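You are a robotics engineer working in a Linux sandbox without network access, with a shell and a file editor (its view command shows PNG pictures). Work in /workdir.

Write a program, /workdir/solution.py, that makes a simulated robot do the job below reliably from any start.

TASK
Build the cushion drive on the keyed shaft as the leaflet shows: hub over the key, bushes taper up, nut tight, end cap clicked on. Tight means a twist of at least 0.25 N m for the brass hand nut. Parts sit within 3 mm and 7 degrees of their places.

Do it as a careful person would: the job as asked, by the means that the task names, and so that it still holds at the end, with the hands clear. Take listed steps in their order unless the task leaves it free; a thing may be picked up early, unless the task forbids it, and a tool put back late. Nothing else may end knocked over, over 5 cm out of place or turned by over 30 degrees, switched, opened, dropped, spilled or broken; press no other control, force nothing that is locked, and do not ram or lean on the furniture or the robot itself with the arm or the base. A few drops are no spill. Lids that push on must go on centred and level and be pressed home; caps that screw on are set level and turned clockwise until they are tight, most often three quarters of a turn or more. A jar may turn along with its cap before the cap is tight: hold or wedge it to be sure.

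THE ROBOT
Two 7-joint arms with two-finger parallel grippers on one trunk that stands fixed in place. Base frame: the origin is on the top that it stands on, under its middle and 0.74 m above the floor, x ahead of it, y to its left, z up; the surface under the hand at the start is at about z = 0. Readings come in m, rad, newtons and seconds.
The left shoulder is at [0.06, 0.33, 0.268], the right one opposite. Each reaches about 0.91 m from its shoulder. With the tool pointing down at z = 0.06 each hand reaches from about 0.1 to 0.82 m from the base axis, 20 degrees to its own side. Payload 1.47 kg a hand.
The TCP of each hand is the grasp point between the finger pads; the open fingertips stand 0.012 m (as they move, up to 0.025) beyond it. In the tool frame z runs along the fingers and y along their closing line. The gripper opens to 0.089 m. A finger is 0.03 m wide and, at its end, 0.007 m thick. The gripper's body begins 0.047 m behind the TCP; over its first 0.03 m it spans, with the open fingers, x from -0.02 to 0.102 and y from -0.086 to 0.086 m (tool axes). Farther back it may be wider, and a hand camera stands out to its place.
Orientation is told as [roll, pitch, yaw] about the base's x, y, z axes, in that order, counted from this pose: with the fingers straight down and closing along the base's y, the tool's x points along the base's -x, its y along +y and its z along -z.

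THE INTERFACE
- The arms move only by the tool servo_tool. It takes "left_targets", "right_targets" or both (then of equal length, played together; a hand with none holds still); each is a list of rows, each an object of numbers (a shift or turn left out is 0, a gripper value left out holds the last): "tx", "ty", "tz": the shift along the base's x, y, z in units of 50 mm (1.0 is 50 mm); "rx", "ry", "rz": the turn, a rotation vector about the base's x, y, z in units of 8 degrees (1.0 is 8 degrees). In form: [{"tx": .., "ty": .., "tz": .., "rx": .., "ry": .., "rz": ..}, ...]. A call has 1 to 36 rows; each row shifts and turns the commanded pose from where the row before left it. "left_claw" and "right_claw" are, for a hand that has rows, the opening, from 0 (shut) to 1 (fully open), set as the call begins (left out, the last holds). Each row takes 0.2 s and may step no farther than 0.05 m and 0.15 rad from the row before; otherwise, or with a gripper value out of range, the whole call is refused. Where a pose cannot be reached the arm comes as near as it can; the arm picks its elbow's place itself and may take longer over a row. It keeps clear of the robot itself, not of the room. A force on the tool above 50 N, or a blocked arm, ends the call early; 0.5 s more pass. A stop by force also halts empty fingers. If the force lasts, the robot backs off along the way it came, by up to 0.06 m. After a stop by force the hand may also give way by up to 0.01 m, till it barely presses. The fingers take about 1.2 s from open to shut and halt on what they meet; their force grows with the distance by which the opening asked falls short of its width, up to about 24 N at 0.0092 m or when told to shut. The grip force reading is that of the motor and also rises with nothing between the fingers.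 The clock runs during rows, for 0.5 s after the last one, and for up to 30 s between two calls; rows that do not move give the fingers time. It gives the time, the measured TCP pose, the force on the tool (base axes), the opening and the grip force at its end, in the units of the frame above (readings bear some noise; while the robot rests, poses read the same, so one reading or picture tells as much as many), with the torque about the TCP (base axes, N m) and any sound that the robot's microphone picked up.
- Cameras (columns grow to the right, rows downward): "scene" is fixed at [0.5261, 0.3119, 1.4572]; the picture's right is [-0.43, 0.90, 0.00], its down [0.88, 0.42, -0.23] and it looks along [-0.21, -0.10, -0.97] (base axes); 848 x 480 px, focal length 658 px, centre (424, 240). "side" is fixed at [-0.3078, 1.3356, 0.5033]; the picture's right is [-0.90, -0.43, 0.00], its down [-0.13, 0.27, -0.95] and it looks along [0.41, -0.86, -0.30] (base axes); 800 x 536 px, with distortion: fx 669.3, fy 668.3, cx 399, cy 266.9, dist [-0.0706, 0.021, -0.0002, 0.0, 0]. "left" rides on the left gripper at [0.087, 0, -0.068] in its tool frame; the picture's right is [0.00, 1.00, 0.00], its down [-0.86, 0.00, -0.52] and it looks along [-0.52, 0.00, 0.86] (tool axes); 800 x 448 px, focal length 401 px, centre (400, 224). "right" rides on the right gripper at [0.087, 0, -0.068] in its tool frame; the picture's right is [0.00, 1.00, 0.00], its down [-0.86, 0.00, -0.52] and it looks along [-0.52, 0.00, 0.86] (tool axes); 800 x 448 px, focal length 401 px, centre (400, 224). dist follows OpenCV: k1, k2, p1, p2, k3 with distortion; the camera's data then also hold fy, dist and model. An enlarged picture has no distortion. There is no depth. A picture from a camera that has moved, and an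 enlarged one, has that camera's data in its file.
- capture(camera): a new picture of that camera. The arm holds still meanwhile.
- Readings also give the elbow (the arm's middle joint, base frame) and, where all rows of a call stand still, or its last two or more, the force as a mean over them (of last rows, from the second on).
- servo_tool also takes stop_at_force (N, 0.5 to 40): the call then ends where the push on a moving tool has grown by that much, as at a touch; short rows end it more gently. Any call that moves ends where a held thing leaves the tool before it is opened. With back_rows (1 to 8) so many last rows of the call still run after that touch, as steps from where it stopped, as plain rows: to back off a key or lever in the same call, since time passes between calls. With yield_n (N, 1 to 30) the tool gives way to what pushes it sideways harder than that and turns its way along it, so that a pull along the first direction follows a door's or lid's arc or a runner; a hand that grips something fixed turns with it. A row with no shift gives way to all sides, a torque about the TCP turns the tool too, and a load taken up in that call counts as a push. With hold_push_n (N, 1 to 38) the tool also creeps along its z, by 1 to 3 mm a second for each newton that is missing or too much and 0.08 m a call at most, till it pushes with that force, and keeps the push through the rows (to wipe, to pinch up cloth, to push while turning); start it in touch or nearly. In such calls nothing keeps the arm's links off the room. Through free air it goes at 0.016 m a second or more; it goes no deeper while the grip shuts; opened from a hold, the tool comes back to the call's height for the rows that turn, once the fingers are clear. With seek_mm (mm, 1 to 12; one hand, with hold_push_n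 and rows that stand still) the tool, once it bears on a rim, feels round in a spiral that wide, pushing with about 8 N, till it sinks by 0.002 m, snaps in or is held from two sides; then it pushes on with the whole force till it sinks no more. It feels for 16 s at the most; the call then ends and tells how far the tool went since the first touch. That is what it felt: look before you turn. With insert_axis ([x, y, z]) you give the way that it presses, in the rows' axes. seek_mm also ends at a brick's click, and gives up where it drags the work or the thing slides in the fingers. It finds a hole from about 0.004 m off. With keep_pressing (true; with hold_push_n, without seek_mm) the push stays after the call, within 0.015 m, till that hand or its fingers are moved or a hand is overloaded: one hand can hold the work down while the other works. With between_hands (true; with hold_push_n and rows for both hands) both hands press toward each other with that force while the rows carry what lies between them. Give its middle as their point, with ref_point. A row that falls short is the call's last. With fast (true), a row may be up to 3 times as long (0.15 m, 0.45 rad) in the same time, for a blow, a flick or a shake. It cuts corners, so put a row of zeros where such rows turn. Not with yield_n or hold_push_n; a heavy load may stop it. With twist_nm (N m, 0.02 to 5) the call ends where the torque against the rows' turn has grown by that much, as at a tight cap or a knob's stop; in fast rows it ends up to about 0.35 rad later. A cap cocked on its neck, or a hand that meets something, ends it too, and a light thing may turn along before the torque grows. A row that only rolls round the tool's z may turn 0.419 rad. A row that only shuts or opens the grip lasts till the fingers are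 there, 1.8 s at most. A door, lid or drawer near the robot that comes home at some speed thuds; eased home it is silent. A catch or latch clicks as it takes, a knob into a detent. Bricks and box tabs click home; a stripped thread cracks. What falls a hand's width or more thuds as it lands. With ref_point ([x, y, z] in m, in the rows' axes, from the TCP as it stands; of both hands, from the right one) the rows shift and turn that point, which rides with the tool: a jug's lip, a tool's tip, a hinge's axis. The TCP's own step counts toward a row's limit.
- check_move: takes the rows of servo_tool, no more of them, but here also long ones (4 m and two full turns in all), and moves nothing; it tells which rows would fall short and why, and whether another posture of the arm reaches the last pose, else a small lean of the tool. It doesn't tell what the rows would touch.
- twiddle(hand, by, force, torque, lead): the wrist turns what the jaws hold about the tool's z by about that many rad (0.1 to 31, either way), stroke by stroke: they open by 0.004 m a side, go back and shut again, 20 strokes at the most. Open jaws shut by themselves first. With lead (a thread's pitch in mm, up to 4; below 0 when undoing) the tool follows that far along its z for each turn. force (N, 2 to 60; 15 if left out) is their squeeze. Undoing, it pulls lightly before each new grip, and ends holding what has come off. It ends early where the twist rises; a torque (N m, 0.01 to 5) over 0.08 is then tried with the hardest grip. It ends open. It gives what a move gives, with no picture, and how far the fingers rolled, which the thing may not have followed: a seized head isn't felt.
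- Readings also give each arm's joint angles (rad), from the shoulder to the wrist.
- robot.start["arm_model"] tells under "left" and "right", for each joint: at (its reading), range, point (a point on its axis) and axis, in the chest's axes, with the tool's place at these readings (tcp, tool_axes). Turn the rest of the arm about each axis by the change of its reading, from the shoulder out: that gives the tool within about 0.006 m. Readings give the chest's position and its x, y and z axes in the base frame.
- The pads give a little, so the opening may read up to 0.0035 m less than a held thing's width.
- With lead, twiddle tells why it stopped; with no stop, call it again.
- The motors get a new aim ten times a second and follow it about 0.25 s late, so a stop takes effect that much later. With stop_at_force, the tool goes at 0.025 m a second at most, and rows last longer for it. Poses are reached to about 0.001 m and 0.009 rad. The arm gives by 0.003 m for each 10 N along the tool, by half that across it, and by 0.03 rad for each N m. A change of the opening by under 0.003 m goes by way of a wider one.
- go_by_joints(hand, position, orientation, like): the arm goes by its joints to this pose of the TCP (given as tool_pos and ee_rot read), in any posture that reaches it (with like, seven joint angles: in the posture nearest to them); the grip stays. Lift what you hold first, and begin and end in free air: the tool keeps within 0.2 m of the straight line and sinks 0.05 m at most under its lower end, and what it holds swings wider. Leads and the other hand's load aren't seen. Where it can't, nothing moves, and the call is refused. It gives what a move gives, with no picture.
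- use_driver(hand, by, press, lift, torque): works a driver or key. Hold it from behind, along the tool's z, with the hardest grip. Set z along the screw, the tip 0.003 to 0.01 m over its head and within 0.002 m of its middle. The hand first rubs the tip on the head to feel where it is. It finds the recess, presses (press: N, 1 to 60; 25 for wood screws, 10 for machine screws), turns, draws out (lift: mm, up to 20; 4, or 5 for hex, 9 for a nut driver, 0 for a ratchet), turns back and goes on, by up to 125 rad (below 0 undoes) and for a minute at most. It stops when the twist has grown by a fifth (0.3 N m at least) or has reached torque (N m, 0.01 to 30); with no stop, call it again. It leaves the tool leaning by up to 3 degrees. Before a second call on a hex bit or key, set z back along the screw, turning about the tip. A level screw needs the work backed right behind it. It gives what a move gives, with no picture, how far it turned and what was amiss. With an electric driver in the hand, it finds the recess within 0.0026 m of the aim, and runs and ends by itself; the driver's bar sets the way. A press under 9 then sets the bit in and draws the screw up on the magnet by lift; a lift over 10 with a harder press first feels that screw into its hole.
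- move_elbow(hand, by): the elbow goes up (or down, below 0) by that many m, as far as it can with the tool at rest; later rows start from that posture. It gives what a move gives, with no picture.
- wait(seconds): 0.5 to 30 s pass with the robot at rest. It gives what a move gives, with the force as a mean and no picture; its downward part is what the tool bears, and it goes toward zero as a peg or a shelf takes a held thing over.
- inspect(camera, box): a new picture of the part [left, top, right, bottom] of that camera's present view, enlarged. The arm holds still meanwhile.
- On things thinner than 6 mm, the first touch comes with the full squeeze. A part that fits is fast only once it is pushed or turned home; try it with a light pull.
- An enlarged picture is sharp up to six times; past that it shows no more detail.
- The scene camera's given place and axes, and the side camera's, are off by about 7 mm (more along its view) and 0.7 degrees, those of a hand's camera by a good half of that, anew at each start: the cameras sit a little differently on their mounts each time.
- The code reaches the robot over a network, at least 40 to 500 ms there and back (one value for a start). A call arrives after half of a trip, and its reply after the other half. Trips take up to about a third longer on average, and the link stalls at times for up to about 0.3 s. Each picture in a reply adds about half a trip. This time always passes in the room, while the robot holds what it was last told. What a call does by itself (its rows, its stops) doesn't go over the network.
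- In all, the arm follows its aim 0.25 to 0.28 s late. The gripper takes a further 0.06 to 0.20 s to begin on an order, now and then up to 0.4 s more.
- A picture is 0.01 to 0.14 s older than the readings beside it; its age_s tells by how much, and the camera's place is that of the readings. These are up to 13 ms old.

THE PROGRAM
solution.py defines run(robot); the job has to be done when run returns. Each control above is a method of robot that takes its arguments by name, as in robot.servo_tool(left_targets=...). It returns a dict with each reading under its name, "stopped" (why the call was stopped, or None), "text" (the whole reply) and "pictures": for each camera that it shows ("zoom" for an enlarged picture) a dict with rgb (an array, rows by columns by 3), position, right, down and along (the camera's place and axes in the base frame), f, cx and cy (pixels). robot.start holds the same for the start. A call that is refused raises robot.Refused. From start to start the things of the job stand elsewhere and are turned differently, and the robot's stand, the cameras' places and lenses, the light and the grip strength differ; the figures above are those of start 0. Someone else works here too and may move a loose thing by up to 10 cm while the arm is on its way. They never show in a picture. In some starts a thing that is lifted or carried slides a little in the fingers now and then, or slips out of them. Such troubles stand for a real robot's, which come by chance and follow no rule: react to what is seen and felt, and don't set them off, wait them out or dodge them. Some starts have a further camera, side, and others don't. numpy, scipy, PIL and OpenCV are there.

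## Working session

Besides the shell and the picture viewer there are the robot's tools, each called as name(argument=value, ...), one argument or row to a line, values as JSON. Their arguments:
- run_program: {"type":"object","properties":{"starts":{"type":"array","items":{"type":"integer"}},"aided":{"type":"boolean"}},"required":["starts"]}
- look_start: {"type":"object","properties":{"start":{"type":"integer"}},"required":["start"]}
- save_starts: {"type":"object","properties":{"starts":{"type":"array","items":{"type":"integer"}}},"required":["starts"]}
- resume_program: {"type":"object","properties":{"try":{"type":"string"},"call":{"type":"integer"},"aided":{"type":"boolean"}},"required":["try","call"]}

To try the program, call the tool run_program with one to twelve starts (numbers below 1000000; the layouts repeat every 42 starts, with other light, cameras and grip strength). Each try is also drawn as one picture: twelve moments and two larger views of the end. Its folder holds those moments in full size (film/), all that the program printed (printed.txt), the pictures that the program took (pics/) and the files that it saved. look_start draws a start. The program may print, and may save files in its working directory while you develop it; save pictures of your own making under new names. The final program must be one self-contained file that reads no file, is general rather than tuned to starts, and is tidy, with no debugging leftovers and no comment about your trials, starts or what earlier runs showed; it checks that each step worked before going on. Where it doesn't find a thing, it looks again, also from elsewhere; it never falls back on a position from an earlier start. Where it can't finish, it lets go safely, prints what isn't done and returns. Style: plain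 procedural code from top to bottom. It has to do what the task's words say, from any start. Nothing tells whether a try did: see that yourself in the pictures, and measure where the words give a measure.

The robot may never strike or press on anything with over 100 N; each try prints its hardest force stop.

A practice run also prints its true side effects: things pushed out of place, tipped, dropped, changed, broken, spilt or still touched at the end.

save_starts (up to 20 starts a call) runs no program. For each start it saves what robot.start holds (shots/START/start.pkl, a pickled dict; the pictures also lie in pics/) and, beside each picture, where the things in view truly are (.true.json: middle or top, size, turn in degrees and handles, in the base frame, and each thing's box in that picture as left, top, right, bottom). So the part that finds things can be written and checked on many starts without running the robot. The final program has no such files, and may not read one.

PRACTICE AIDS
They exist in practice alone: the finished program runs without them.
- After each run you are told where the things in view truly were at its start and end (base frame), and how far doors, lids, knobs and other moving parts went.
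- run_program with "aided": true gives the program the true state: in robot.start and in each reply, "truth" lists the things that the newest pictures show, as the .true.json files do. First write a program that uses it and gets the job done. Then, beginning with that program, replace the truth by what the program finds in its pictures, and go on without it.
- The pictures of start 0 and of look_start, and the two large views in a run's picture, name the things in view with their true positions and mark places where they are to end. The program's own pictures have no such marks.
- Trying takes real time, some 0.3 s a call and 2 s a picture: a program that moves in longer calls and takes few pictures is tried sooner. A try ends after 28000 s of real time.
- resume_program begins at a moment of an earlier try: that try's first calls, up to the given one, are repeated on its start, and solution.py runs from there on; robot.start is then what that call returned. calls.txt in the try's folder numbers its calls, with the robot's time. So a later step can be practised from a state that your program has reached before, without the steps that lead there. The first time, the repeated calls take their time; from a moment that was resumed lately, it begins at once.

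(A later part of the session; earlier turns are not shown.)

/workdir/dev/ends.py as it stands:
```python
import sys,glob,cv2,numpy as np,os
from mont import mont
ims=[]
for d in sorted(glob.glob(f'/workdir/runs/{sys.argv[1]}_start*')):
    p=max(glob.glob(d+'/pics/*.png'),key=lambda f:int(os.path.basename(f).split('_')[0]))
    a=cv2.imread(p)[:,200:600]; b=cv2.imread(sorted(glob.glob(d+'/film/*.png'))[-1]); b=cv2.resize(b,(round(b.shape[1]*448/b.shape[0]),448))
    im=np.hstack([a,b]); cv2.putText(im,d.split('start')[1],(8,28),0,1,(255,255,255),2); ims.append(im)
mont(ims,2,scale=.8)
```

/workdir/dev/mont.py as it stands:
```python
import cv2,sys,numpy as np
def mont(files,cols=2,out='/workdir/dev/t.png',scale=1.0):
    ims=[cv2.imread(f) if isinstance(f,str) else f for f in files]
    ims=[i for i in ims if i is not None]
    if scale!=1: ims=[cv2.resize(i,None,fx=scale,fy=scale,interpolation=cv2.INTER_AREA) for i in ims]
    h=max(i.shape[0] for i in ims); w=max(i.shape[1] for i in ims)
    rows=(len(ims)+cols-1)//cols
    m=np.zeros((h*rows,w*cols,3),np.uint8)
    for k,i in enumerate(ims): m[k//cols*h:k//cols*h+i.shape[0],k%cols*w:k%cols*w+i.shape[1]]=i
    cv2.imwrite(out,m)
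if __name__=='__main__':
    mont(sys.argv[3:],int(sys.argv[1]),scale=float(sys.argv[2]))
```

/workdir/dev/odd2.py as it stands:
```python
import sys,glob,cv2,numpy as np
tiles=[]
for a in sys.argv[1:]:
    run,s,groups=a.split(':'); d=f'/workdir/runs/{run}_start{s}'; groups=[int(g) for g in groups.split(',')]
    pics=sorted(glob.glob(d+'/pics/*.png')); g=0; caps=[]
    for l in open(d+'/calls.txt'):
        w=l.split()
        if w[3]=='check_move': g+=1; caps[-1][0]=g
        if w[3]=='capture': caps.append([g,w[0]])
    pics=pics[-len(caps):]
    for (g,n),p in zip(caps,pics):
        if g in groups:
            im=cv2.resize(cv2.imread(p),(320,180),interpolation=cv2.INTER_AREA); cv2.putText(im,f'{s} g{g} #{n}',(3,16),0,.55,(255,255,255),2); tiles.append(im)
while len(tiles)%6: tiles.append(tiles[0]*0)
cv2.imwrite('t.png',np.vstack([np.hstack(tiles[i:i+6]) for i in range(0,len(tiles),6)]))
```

run_program(
  starts=[341,342,343,344,345,346,347],
  aided=false,
)

```text
start 341: the program ran to its end; ended at 1284 s after 614 calls; force stops 0; side effects: none; picture: runs/046_start341/film.png
truly, at the start (base frame, m): small steel hub middle [0.132, 0.07, 0.023], turned -88.0 degrees; drive pin middle [0.213, 0.208, 0.018], turned -67.0 degrees; red rubber bush middle [0.329, 0.126, 0.011], turned -48.0 degrees; drive pin middle [0.342, 0.447, 0.018], turned -41.0 degrees; red rubber bush middle [0.39, 0.004, 0.011], turned 109.0 degrees; drive pin middle [0.214, 0.147, 0.018], turned -94.0 degrees; red rubber bush middle [0.403, 0.083, 0.011], turned 37.0 degrees; drive pin middle [0.173, 0.191, 0.018], turned -38.0 degrees; red rubber bush middle [0.336, 0.029, 0.011], turned -55.0 degrees; drive pin middle [0.3, 0.229, 0.018], turned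 6.0 degrees; red rubber bush middle [0.121, -0.146, 0.011], turned -70.0 degrees; drive pin middle [0.431, 0.136, 0.018], turned 150.0 degrees; red rubber bush middle [0.029, -0.202, 0.011], turned 103.0 degrees; bronze bearing sleeve middle [0.429, 0.235, 0.019], turned -140.0 degrees; blue pulley middle [0.245, -0.18, 0.016], turned -70.0 degrees; thick steel washer middle [0.285, -0.333, 0.004], turned -32.0 degrees
truly, at the end (base frame, m): small steel hub middle [0.25, 0.0, 0.051], turned -91.0 degrees; drive pin middle [0.251, 0.042, 0.046], turned -92.0 degrees; red rubber bush middle [0.214, 0.021, 0.051], turned -42.0 degrees; drive pin middle [0.214, -0.021, 0.046], turned -124.0 degrees; red rubber bush middle [0.25, -0.042, 0.051], turned 121.0 degrees; drive pin middle [0.286, -0.022, 0.046], turned -120.0 degrees; red rubber bush middle [0.287, -0.022, 0.051], turned -22.0 degrees; drive pin middle [0.25, -0.042, 0.046], turned -48.0 degrees; red rubber bush middle [0.214, -0.021, 0.051], turned -42.0 degrees; drive pin middle [0.214, 0.021, 0.046], turned -34.0 degrees; red rubber bush middle [0.25, 0.042, 0.051], turned -84.0 degrees; drive pin middle [0.287, 0.02, 0.046], turned 119.0 degrees; red rubber bush middle [0.287, 0.02, 0.051], turned 57.0 degrees; bronze bearing sleeve middle [0.25, 0.0, 0.055], turned 174.0 degrees; blue pulley middle [0.25, -0.001, 0.057], turned -30.0 degrees; thick steel washer middle [0.25, 0.0, 0.078], turned 23.0 degrees
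The nut is tight: 0.33 N m.
The drive is built.

start 342: the program ran to its end; ended at 1038 s after 573 calls; force stops 0; side effects: none; picture: runs/046_start342/film.png
truly, at the start (base frame, m): small steel hub middle [0.332, 0.182, 0.023], turned 45.0 degrees; drive pin middle [0.463, 0.233, 0.018], turned -41.0 degrees; red rubber bush middle [0.407, -0.25, 0.011], turned 179.0 degrees; drive pin middle [0.503, 0.152, 0.018], turned 93.0 degrees; red rubber bush middle [0.229, -0.33, 0.011], turned 0.0 degrees; drive pin middle [0.486, 0.075, 0.018], turned -162.0 degrees; red rubber bush middle [0.177, 0.022, 0.011], turned -143.0 degrees; drive pin middle [0.161, 0.244, 0.018], turned -158.0 degrees; red rubber bush middle [0.107, 0.015, 0.011], turned 167.0 degrees; drive pin middle [0.217, 0.323, 0.018], turned -3.0 degrees; red rubber bush middle [0.558, -0.187, 0.011], turned -19.0 degrees; drive pin middle [0.22, 0.067, 0.018], turned -40.0 degrees; red rubber bush middle [0.438, 0.039, 0.011], turned 160.0 degrees; bronze bearing sleeve middle [0.522, 0.354, 0.019], turned -44.0 degrees; blue pulley middle [0.182, -0.228, 0.016], turned -1.0 degrees; thick steel washer middle [0.34, -0.277, 0.004], turned 1.0 degrees
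truly, at the end (base frame, m): small steel hub middle [0.3, 0.0, 0.051], turned -90.0 degrees; drive pin middle [0.263, 0.021, 0.046], turned -87.0 degrees; red rubber bush middle [0.263, 0.021, 0.051], turned -133.0 degrees; drive pin middle [0.3, 0.042, 0.046], turned 69.0 degrees; red rubber bush middle [0.3, 0.042, 0.051], turned 91.0 degrees; drive pin middle [0.336, -0.021, 0.046], turned 178.0 degrees; red rubber bush middle [0.3, -0.042, 0.051], turned -164.0 degrees; drive pin middle [0.336, 0.021, 0.046], turned -125.0 degrees; red rubber bush middle [0.336, 0.021, 0.051], turned 144.0 degrees; drive pin middle [0.264, -0.021, 0.046], turned -102.0 degrees; red rubber bush middle [0.336, -0.021, 0.051], turned 10.0 degrees; drive pin middle [0.3, -0.042, 0.046], turned -38.0 degrees; red rubber bush middle [0.264, -0.021, 0.051], turned 93.0 degrees; bronze bearing sleeve middle [0.3, 0.001, 0.055], turned -107.0 degrees; blue pulley middle [0.3, 0.001, 0.057], turned 30.0 degrees; thick steel washer middle [0.3, 0.0, 0.078], turned 51.0 degrees
The nut is tight: 0.44 N m.
The drive is built.

start 343: the program ran to its end; ended at 1197 s after 569 calls; force stops 0; side effects: none; picture: runs/046_start343/film.png
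truly, at the start (base frame, m): small steel hub middle [0.168, 0.044, 0.023], turned 55.0 degrees; drive pin middle [0.49, 0.325, 0.018], turned -56.0 degrees; red rubber bush middle [0.409, -0.041, 0.011], turned 148.0 degrees; drive pin middle [0.499, 0.097, 0.018], turned 38.0 degrees; red rubber bush middle [0.369, 0.177, 0.011], turned -17.0 degrees; drive pin middle [0.345, 0.221, 0.018], turned 161.0 degrees; red rubber bush middle [0.318, -0.384, 0.011], turned -94.0 degrees; drive pin middle [0.268, 0.2, 0.018], turned 78.0 degrees; red rubber bush middle [0.314, 0.08, 0.011], turned -103.0 degrees; drive pin middle [0.469, 0.185, 0.018], turned -44.0 degrees; red rubber bush middle [0.192, -0.225, 0.011], turned 147.0 degrees; drive pin middle [0.307, 0.288, 0.018], turned -96.0 degrees; red rubber bush middle [0.382, -0.368, 0.011], turned -12.0 degrees; bronze bearing sleeve middle [0.317, 0.444, 0.019], turned -48.0 degrees; blue pulley middle [0.315, -0.242, 0.016], turned -61.0 degrees; thick steel washer middle [0.044, -0.143, 0.004], turned -68.0 degrees
truly, at the end (base frame, m): small steel hub middle [0.3, -0.05, 0.051], turned -88.0 degrees; drive pin middle [0.301, -0.092, 0.046], turned -114.0 degrees; red rubber bush middle [0.299, -0.007, 0.051], turned 170.0 degrees; drive pin middle [0.263, -0.03, 0.046], turned 13.0 degrees; red rubber bush middle [0.264, -0.071, 0.051], turned -147.0 degrees; drive pin middle [0.264, -0.072, 0.046], turned 128.0 degrees; red rubber bush middle [0.301, -0.092, 0.051], turned -39.0 degrees; drive pin middle [0.337, -0.07, 0.046], turned 56.0 degrees; red rubber bush middle [0.337, -0.069, 0.051], turned -115.0 degrees; drive pin middle [0.336, -0.027, 0.046], turned -69.0 degrees; red rubber bush middle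 [0.336, -0.027, 0.051], turned 142.0 degrees; drive pin middle [0.299, -0.008, 0.046], turned -144.0 degrees; red rubber bush middle [0.263, -0.029, 0.051], turned 58.0 degrees; bronze bearing sleeve middle [0.3, -0.049, 0.055], turned -132.0 degrees; blue pulley middle [0.3, -0.049, 0.057], turned -29.0 degrees; thick steel washer middle [0.3, -0.05, 0.079], turned -132.0 degrees
The nut is tight: 0.37 N m.
The drive is built.

start 344: the program ran to its end; ended at 1278 s after 560 calls; force stops 0; side effects: none; picture: runs/046_start344/film.png
truly, at the start (base frame, m): small steel hub middle [0.131, 0.483, 0.023], turned 127.0 degrees; drive pin middle [0.295, 0.629, 0.018], turned -51.0 degrees; red rubber bush middle [0.48, 0.15, 0.011], turned -87.0 degrees; drive pin middle [0.399, 0.723, 0.018], turned 70.0 degrees; red rubber bush middle [0.467, 0.275, 0.011], turned -34.0 degrees; drive pin middle [0.447, 0.495, 0.018], turned -52.0 degrees; red rubber bush middle [0.373, 0.386, 0.011], turned 113.0 degrees; drive pin middle [0.476, 0.558, 0.018], turned 107.0 degrees; red rubber bush middle [0.49, 0.21, 0.011], turned 168.0 degrees; drive pin middle [0.495, 0.415, 0.018], turned -164.0 degrees; red rubber bush middle [0.276, 0.398, 0.011], turned 116.0 degrees; drive pin middle [0.209, 0.341, 0.018], turned -173.0 degrees; red rubber bush middle [0.42, 0.117, 0.011], turned -79.0 degrees; bronze bearing sleeve middle [0.361, 0.629, 0.019], turned 126.0 degrees; blue pulley middle [0.281, 0.077, 0.016], turned -19.0 degrees; thick steel washer middle [0.545, -0.083, 0.004], turned 157.0 degrees
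truly, at the end (base frame, m): small steel hub middle [0.3, 0.25, 0.051], turned -89.0 degrees; drive pin middle [0.337, 0.23, 0.046], turned -118.0 degrees; red rubber bush middle [0.263, 0.271, 0.051], turned -73.0 degrees; drive pin middle [0.263, 0.271, 0.046], turned 5.0 degrees; red rubber bush middle [0.336, 0.272, 0.051], turned -41.0 degrees; drive pin middle [0.3, 0.208, 0.046], turned -106.0 degrees; red rubber bush middle [0.3, 0.209, 0.051], turned 59.0 degrees; drive pin middle [0.264, 0.229, 0.046], turned 52.0 degrees; red rubber bush middle [0.263, 0.229, 0.051], turned 154.0 degrees; drive pin middle [0.299, 0.292, 0.046], turned 171.0 degrees; red rubber bush middle [0.336, 0.23, 0.051], turned 84.0 degrees; drive pin middle [0.336, 0.272, 0.046], turned 170.0 degrees; red rubber bush middle [0.299, 0.292, 0.051], turned -63.0 degrees; bronze bearing sleeve middle [0.299, 0.251, 0.055], turned 65.0 degrees; blue pulley middle [0.299, 0.251, 0.057], turned 30.0 degrees; thick steel washer middle [0.3, 0.25, 0.078], turned 174.0 degrees
The nut is tight: 0.33 N m.
The drive is built.

start 345: the program ran to its end; ended at 1033 s after 583 calls; force stops 0; side effects: none; picture: runs/046_start345/film.png
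truly, at the start (base frame, m): small steel hub middle [0.314, 0.28, 0.023], turned 41.0 degrees; drive pin middle [0.497, 0.406, 0.018], turned 112.0 degrees; red rubber bush middle [0.359, -0.258, 0.011], turned 31.0 degrees; drive pin middle [0.317, 0.442, 0.018], turned -172.0 degrees; red rubber bush middle [0.216, 0.015, 0.011], turned -147.0 degrees; drive pin middle [0.498, 0.149, 0.018], turned 119.0 degrees; red rubber bush middle [0.417, 0.038, 0.011], turned -97.0 degrees; drive pin middle [0.17, 0.391, 0.018], turned -86.0 degrees; red rubber bush middle [0.36, -0.196, 0.011], turned -105.0 degrees; drive pin middle [0.335, 0.118, 0.018], turned -102.0 degrees; red rubber bush middle [0.509, -0.057, 0.011], turned -46.0 degrees; drive pin middle [0.103, -0.012, 0.018], turned -11.0 degrees; red rubber bush middle [0.472, -0.245, 0.011], turned 64.0 degrees; bronze bearing sleeve middle [0.49, 0.229, 0.019], turned -49.0 degrees; blue pulley middle [0.217, -0.143, 0.016], turned -142.0 degrees; thick steel washer middle [0.292, -0.356, 0.004], turned 74.0 degrees
truly, at the end (base frame, m): small steel hub middle [0.3, 0.0, 0.051], turned -90.0 degrees; drive pin middle [0.3, 0.042, 0.046], turned 55.0 degrees; red rubber bush middle [0.336, -0.021, 0.051], turned 64.0 degrees; drive pin middle [0.264, -0.021, 0.046], turned 103.0 degrees; red rubber bush middle [0.264, -0.021, 0.051], turned -145.0 degrees; drive pin middle [0.3, -0.042, 0.046], turned 81.0 degrees; red rubber bush middle [0.3, 0.042, 0.051], turned -102.0 degrees; drive pin middle [0.336, 0.021, 0.046], turned -126.0 degrees; red rubber bush middle [0.264, 0.02, 0.051], turned -69.0 degrees; drive pin middle [0.263, 0.02, 0.046], turned -124.0 degrees; red rubber bush middle [0.301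, -0.042, 0.051], turned -61.0 degrees; drive pin middle [0.337, -0.021, 0.046], turned 11.0 degrees; red rubber bush middle [0.336, 0.021, 0.051], turned 98.0 degrees; bronze bearing sleeve middle [0.3, 0.0, 0.055], turned -96.0 degrees; blue pulley middle [0.301, 0.0, 0.057], turned -150.0 degrees; thick steel washer middle [0.3, 0.0, 0.079], turned 140.0 degrees
The nut is tight: 0.32 N m.
The drive is built.

start 346: the program ran to its end; ended at 2160 s after 830 calls; force stops 0; side effects: none; picture: runs/046_start346/film.png
truly, at the start (base frame, m): small steel hub middle [0.14, 0.056, 0.023], turned 8.0 degrees; red rubber bush middle [0.599, -0.192, 0.011], turned 109.0 degrees; drive pin middle [0.421, -0.282, 0.018], turned 93.0 degrees; red rubber bush middle [0.186, -0.15, 0.011], turned -1.0 degrees; drive pin middle [0.006, 0.092, 0.018], turned -7.0 degrees; red rubber bush middle [0.677, -0.277, 0.011], turned -155.0 degrees; drive pin middle [0.477, -0.195, 0.018], turned 88.0 degrees; red rubber bush middle [0.46, -0.144, 0.011], turned 90.0 degrees; drive pin middle [0.192, -0.088, 0.018], turned 158.0 degrees; red rubber bush middle [0.508, -0.357, 0.011], turned -13.0 degrees; drive pin middle [0.531, -0.133, 0.018], turned -136.0 degrees; red rubber bush middle [0.615, -0.32, 0.011], turned -61.0 degrees; bronze bearing sleeve middle [-0.037, 0.16, 0.019], turned 164.0 degrees; blue pulley middle [0.255, -0.374, 0.016], turned -151.0 degrees; thick steel washer middle [0.588, -0.484, 0.004], turned 122.0 degrees; black spacer middle [0.466, -0.515, 0.008], turned -151.0 degrees
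truly, at the end (base frame, m): small steel hub middle [0.318, -0.177, 0.051], turned -43.0 degrees; drive pin middle [-0.027, 0.053, 0.008], turned -107.0 degrees; red rubber bush middle [0.599, -0.192, 0.011], turned 109.0 degrees; drive pin middle [0.328, -0.136, 0.046], turned 116.0 degrees; red rubber bush middle [0.186, -0.15, 0.011], turned -1.0 degrees; drive pin middle [0.287, -0.148, 0.046], turned 37.0 degrees; red rubber bush middle [0.677, -0.277, 0.011], turned -155.0 degrees; drive pin middle [0.308, -0.218, 0.046], turned 56.0 degrees; red rubber bush middle [0.46, -0.144, 0.011], turned 90.0 degrees; drive pin middle [0.359, -0.165, 0.046], turned 129.0 degrees; red rubber bush middle [0.508, -0.357, 0.011], turned -13.0 degrees; drive pin middle [0.349, -0.206, 0.046], turned -128.0 degrees; red rubber bush middle [0.615, -0.32, 0.011], turned -61.0 degrees; bronze bearing sleeve middle [-0.037, 0.16, 0.019], turned 164.0 degrees; blue pulley middle [0.255, -0.374, 0.016], turned -151.0 degrees; thick steel washer middle [0.588, -0.484, 0.004], turned 122.0 degrees
Not done: pin, bush, sleeve, pulley, washer, spacer, nut, cap; a pin could not be fitted.

start 347: the program ran to its end; ended at 1098 s after 584 calls; force stops 0; side effects: none; picture: runs/046_start347/film.png
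truly, at the start (base frame, m): small steel hub middle [0.514, 0.297, 0.023], turned 171.0 degrees; drive pin middle [0.106, 0.11, 0.018], turned 143.0 degrees; red rubber bush middle [0.35, 0.138, 0.011], turned -130.0 degrees; drive pin middle [0.377, 0.356, 0.018], turned 20.0 degrees; red rubber bush middle [0.371, 0.078, 0.011], turned 78.0 degrees; drive pin middle [0.376, -0.017, 0.018], turned -64.0 degrees; red rubber bush middle [0.508, -0.208, 0.011], turned -104.0 degrees; drive pin middle [0.381, 0.019, 0.014], turned -83.0 degrees; red rubber bush middle [0.198, 0.046, 0.011], turned -29.0 degrees; drive pin middle [0.473, 0.039, 0.018], turned 98.0 degrees; red rubber bush middle [0.213, 0.092, 0.011], turned 92.0 degrees; drive pin middle [0.163, -0.055, 0.018], turned 125.0 degrees; red rubber bush middle [0.449, -0.394, 0.011], turned 52.0 degrees; bronze bearing sleeve middle [0.291, 0.294, 0.019], turned -121.0 degrees; blue pulley middle [0.407, -0.214, 0.016], turned 6.0 degrees; thick steel washer middle [0.312, -0.485, 0.004], turned 117.0 degrees
truly, at the end (base frame, m): small steel hub middle [0.3, -0.05, 0.051], turned -91.0 degrees; drive pin middle [0.3, -0.008, 0.046], turned 158.0 degrees; red rubber bush middle [0.263, -0.07, 0.051], turned -158.0 degrees; drive pin middle [0.263, -0.07, 0.046], turned -47.0 degrees; red rubber bush middle [0.336, -0.029, 0.051], turned 72.0 degrees; drive pin middle [0.336, -0.071, 0.046], turned -79.0 degrees; red rubber bush middle [0.299, -0.092, 0.051], turned -44.0 degrees; drive pin middle [0.264, -0.028, 0.046], turned -140.0 degrees; red rubber bush middle [0.264, -0.028, 0.051], turned -28.0 degrees; drive pin middle [0.299, -0.092, 0.046], turned 73.0 degrees; red rubber bush middle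 [0.3, -0.008, 0.051], turned 87.0 degrees; drive pin middle [0.336, -0.029, 0.046], turned 152.0 degrees; red rubber bush middle [0.336, -0.071, 0.051], turned 105.0 degrees; bronze bearing sleeve middle [0.3, -0.049, 0.055], turned -172.0 degrees; blue pulley middle [0.299, -0.049, 0.057], turned 30.0 degrees; thick steel washer middle [0.3, -0.05, 0.079], turned -167.0 degrees
The nut is tight: 0.36 N m.
The drive is built.
```

```bash
cd /workdir/runs; python3 - <<'E'
import glob
for d in sorted(glob.glob('04[56]_start*')):
    s=''
    for l in open(d+'/calls.txt'):
        w=l.split()
        if len(w)>3: s+={'capture':'c','check_move':'|','twiddle':'T'}.get(w[3],'')
    print(d[-3:],[(i,len(g)) for i,g in enumerate(s.split('|')) if i and len(g)!=3 and 'T' not in g], s.count('|'))
E
cd ../dev; python3 ends.py 045; cp t.png /tmp/a.png; python3 ends.py 046; python3 -c "
import cv2,numpy as np
a,b=cv2.imread('/tmp/a.png'),cv2.imread('t.png'); m=np.vstack([a,b]); cv2.imwrite('ends14.png',cv2.resize(m,None,fx=.7,fy=.7,interpolation=cv2.INTER_AREA))"
```

```text
334 [(14, 5)] 19
335 [(1, 4), (15, 5), (17, 4), (18, 4)] 20
336 [(15, 4), (16, 5), (18, 4)] 22
337 [(14, 5), (19, 4)] 19
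338 [(2, 4), (7, 4), (15, 5), (20, 2)] 20
339 [(14, 5)] 19
340 [(12, 4), (13, 2), (16, 5), (17, 4), (18, 4), (21, 4), (22, 4), (24, 2)] 24
341 [(1, 4), (4, 4), (15, 5), (18, 4)] 21
342 [(14, 5)] 19
343 [(14, 5)] 19
344 [(14, 5), (18, 2), (20, 2)] 20
345 [(14, 5), (18, 2)] 20
346 [(4, 2), (5, 36), (7, 4), (8, 71), (9, 33), (10, 33)] 10
347 [(1, 4), (3, 4), (15, 6), (20, 2)] 20
```

View /workdir/dev/ends14.png

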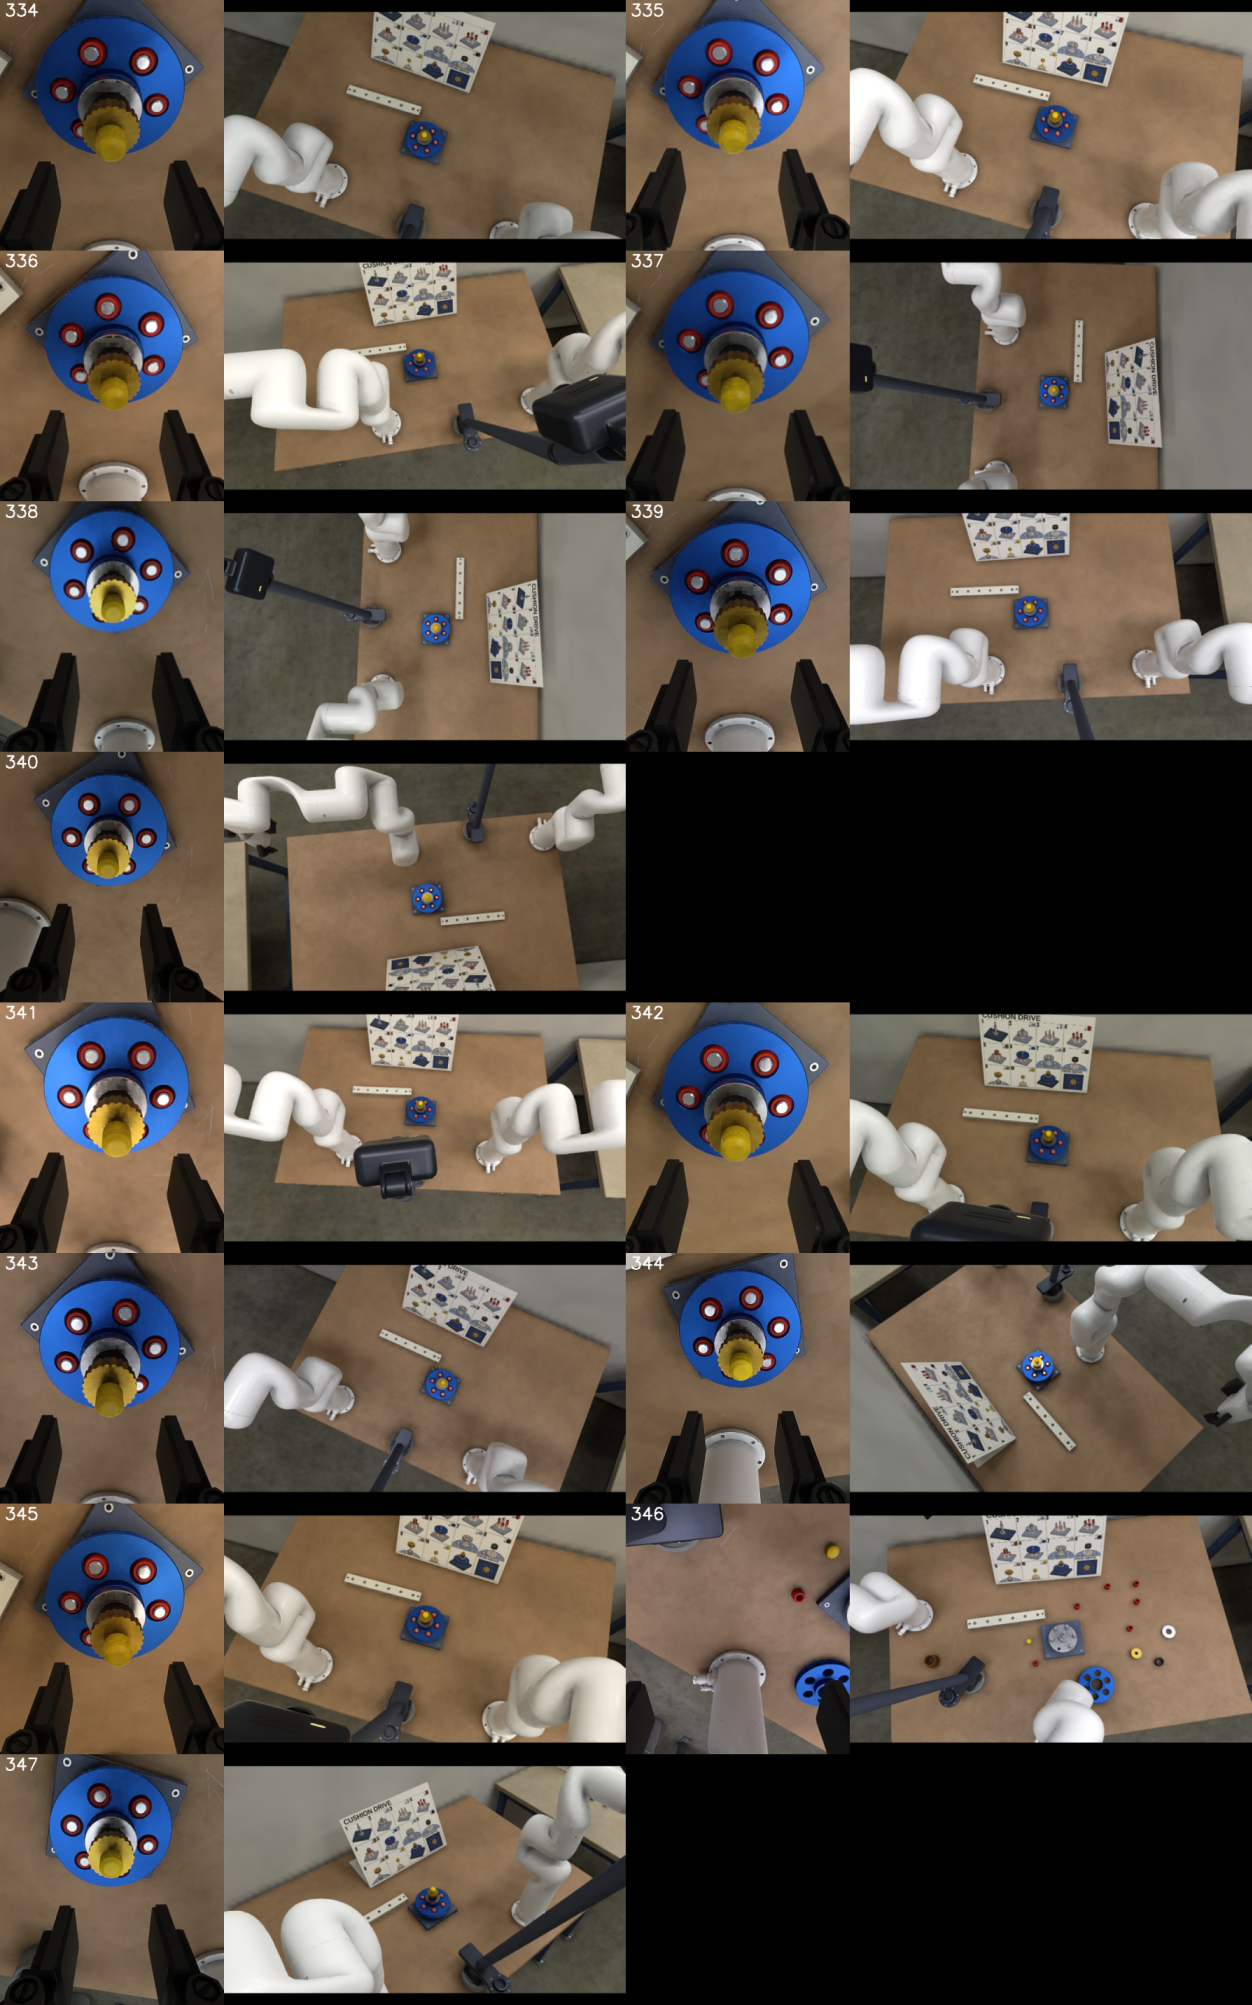

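```bash
cd /workdir/dev; sed -e 's/if g in groups:/cnt[s,g]=cnt.get((s,g),0)+1\n        if g in groups and cnt[s,g] in KEEP:/' -e 's/^tiles=\[\]/import os; tiles=[]; cnt={}; KEEP=eval(os.environ["KEEP"])/' odd2.py > odd3.py; KEEP="(1,2,3,4)" python3 odd3.py 046:346:4,5,7,8,9; python3 -c "
import cv2; m=cv2.imread('t.png'); cv2.imwrite('t.png',cv2.resize(m,None,fx=.85,fy=.85,interpolation=cv2.INTER_AREA))"
```

```text
(no output)
```

View /workdir/dev/t.png

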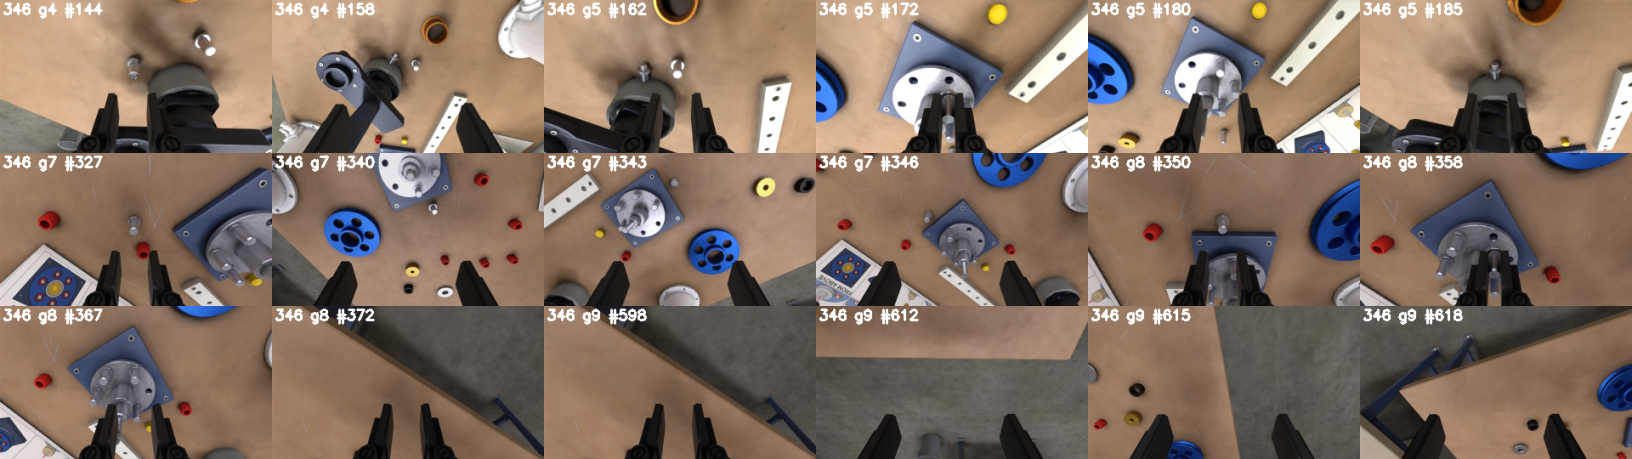

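```bash
cd /workdir/dev; KEEP="(2,)" python3 odd3.py 045:335:1,17,18 045:336:15,18,19,20,21 045:337:19 045:338:2,7 045:340:12,13,17,18,21,22 046:341:1,4,18 046:344:18 046:345:18 046:347:1,3; python3 -c "
import cv2; m=cv2.imread('t.png'); cv2.imwrite('t.png',cv2.resize(m,None,fx=.8,fy=.8,interpolation=cv2.INTER_AREA))"; cmp ../solution.py final_045.py && cmp ../solution.py ../runs/046_start347/solution.py && echo "solution.py is the validated file"; grep -n -E "open\(|pickle|truth|imwrite" ../solution.py
```

```text
solution.py is the validated file
```

View /workdir/dev/t.png

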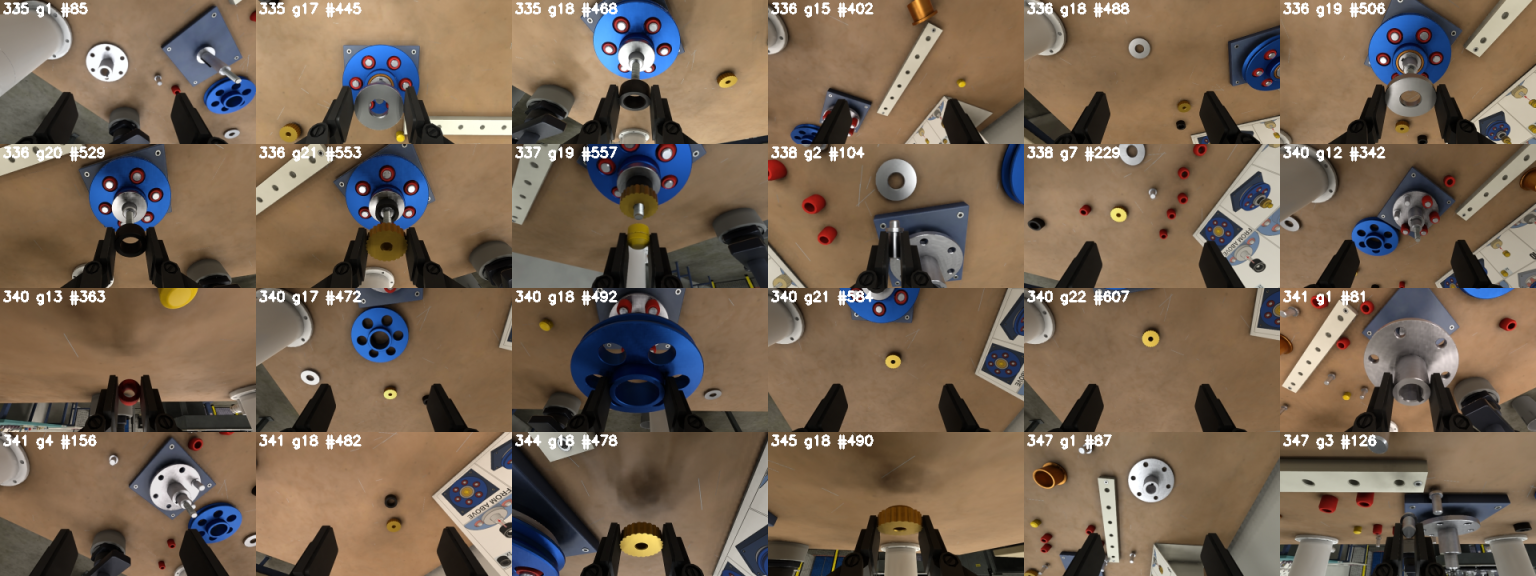

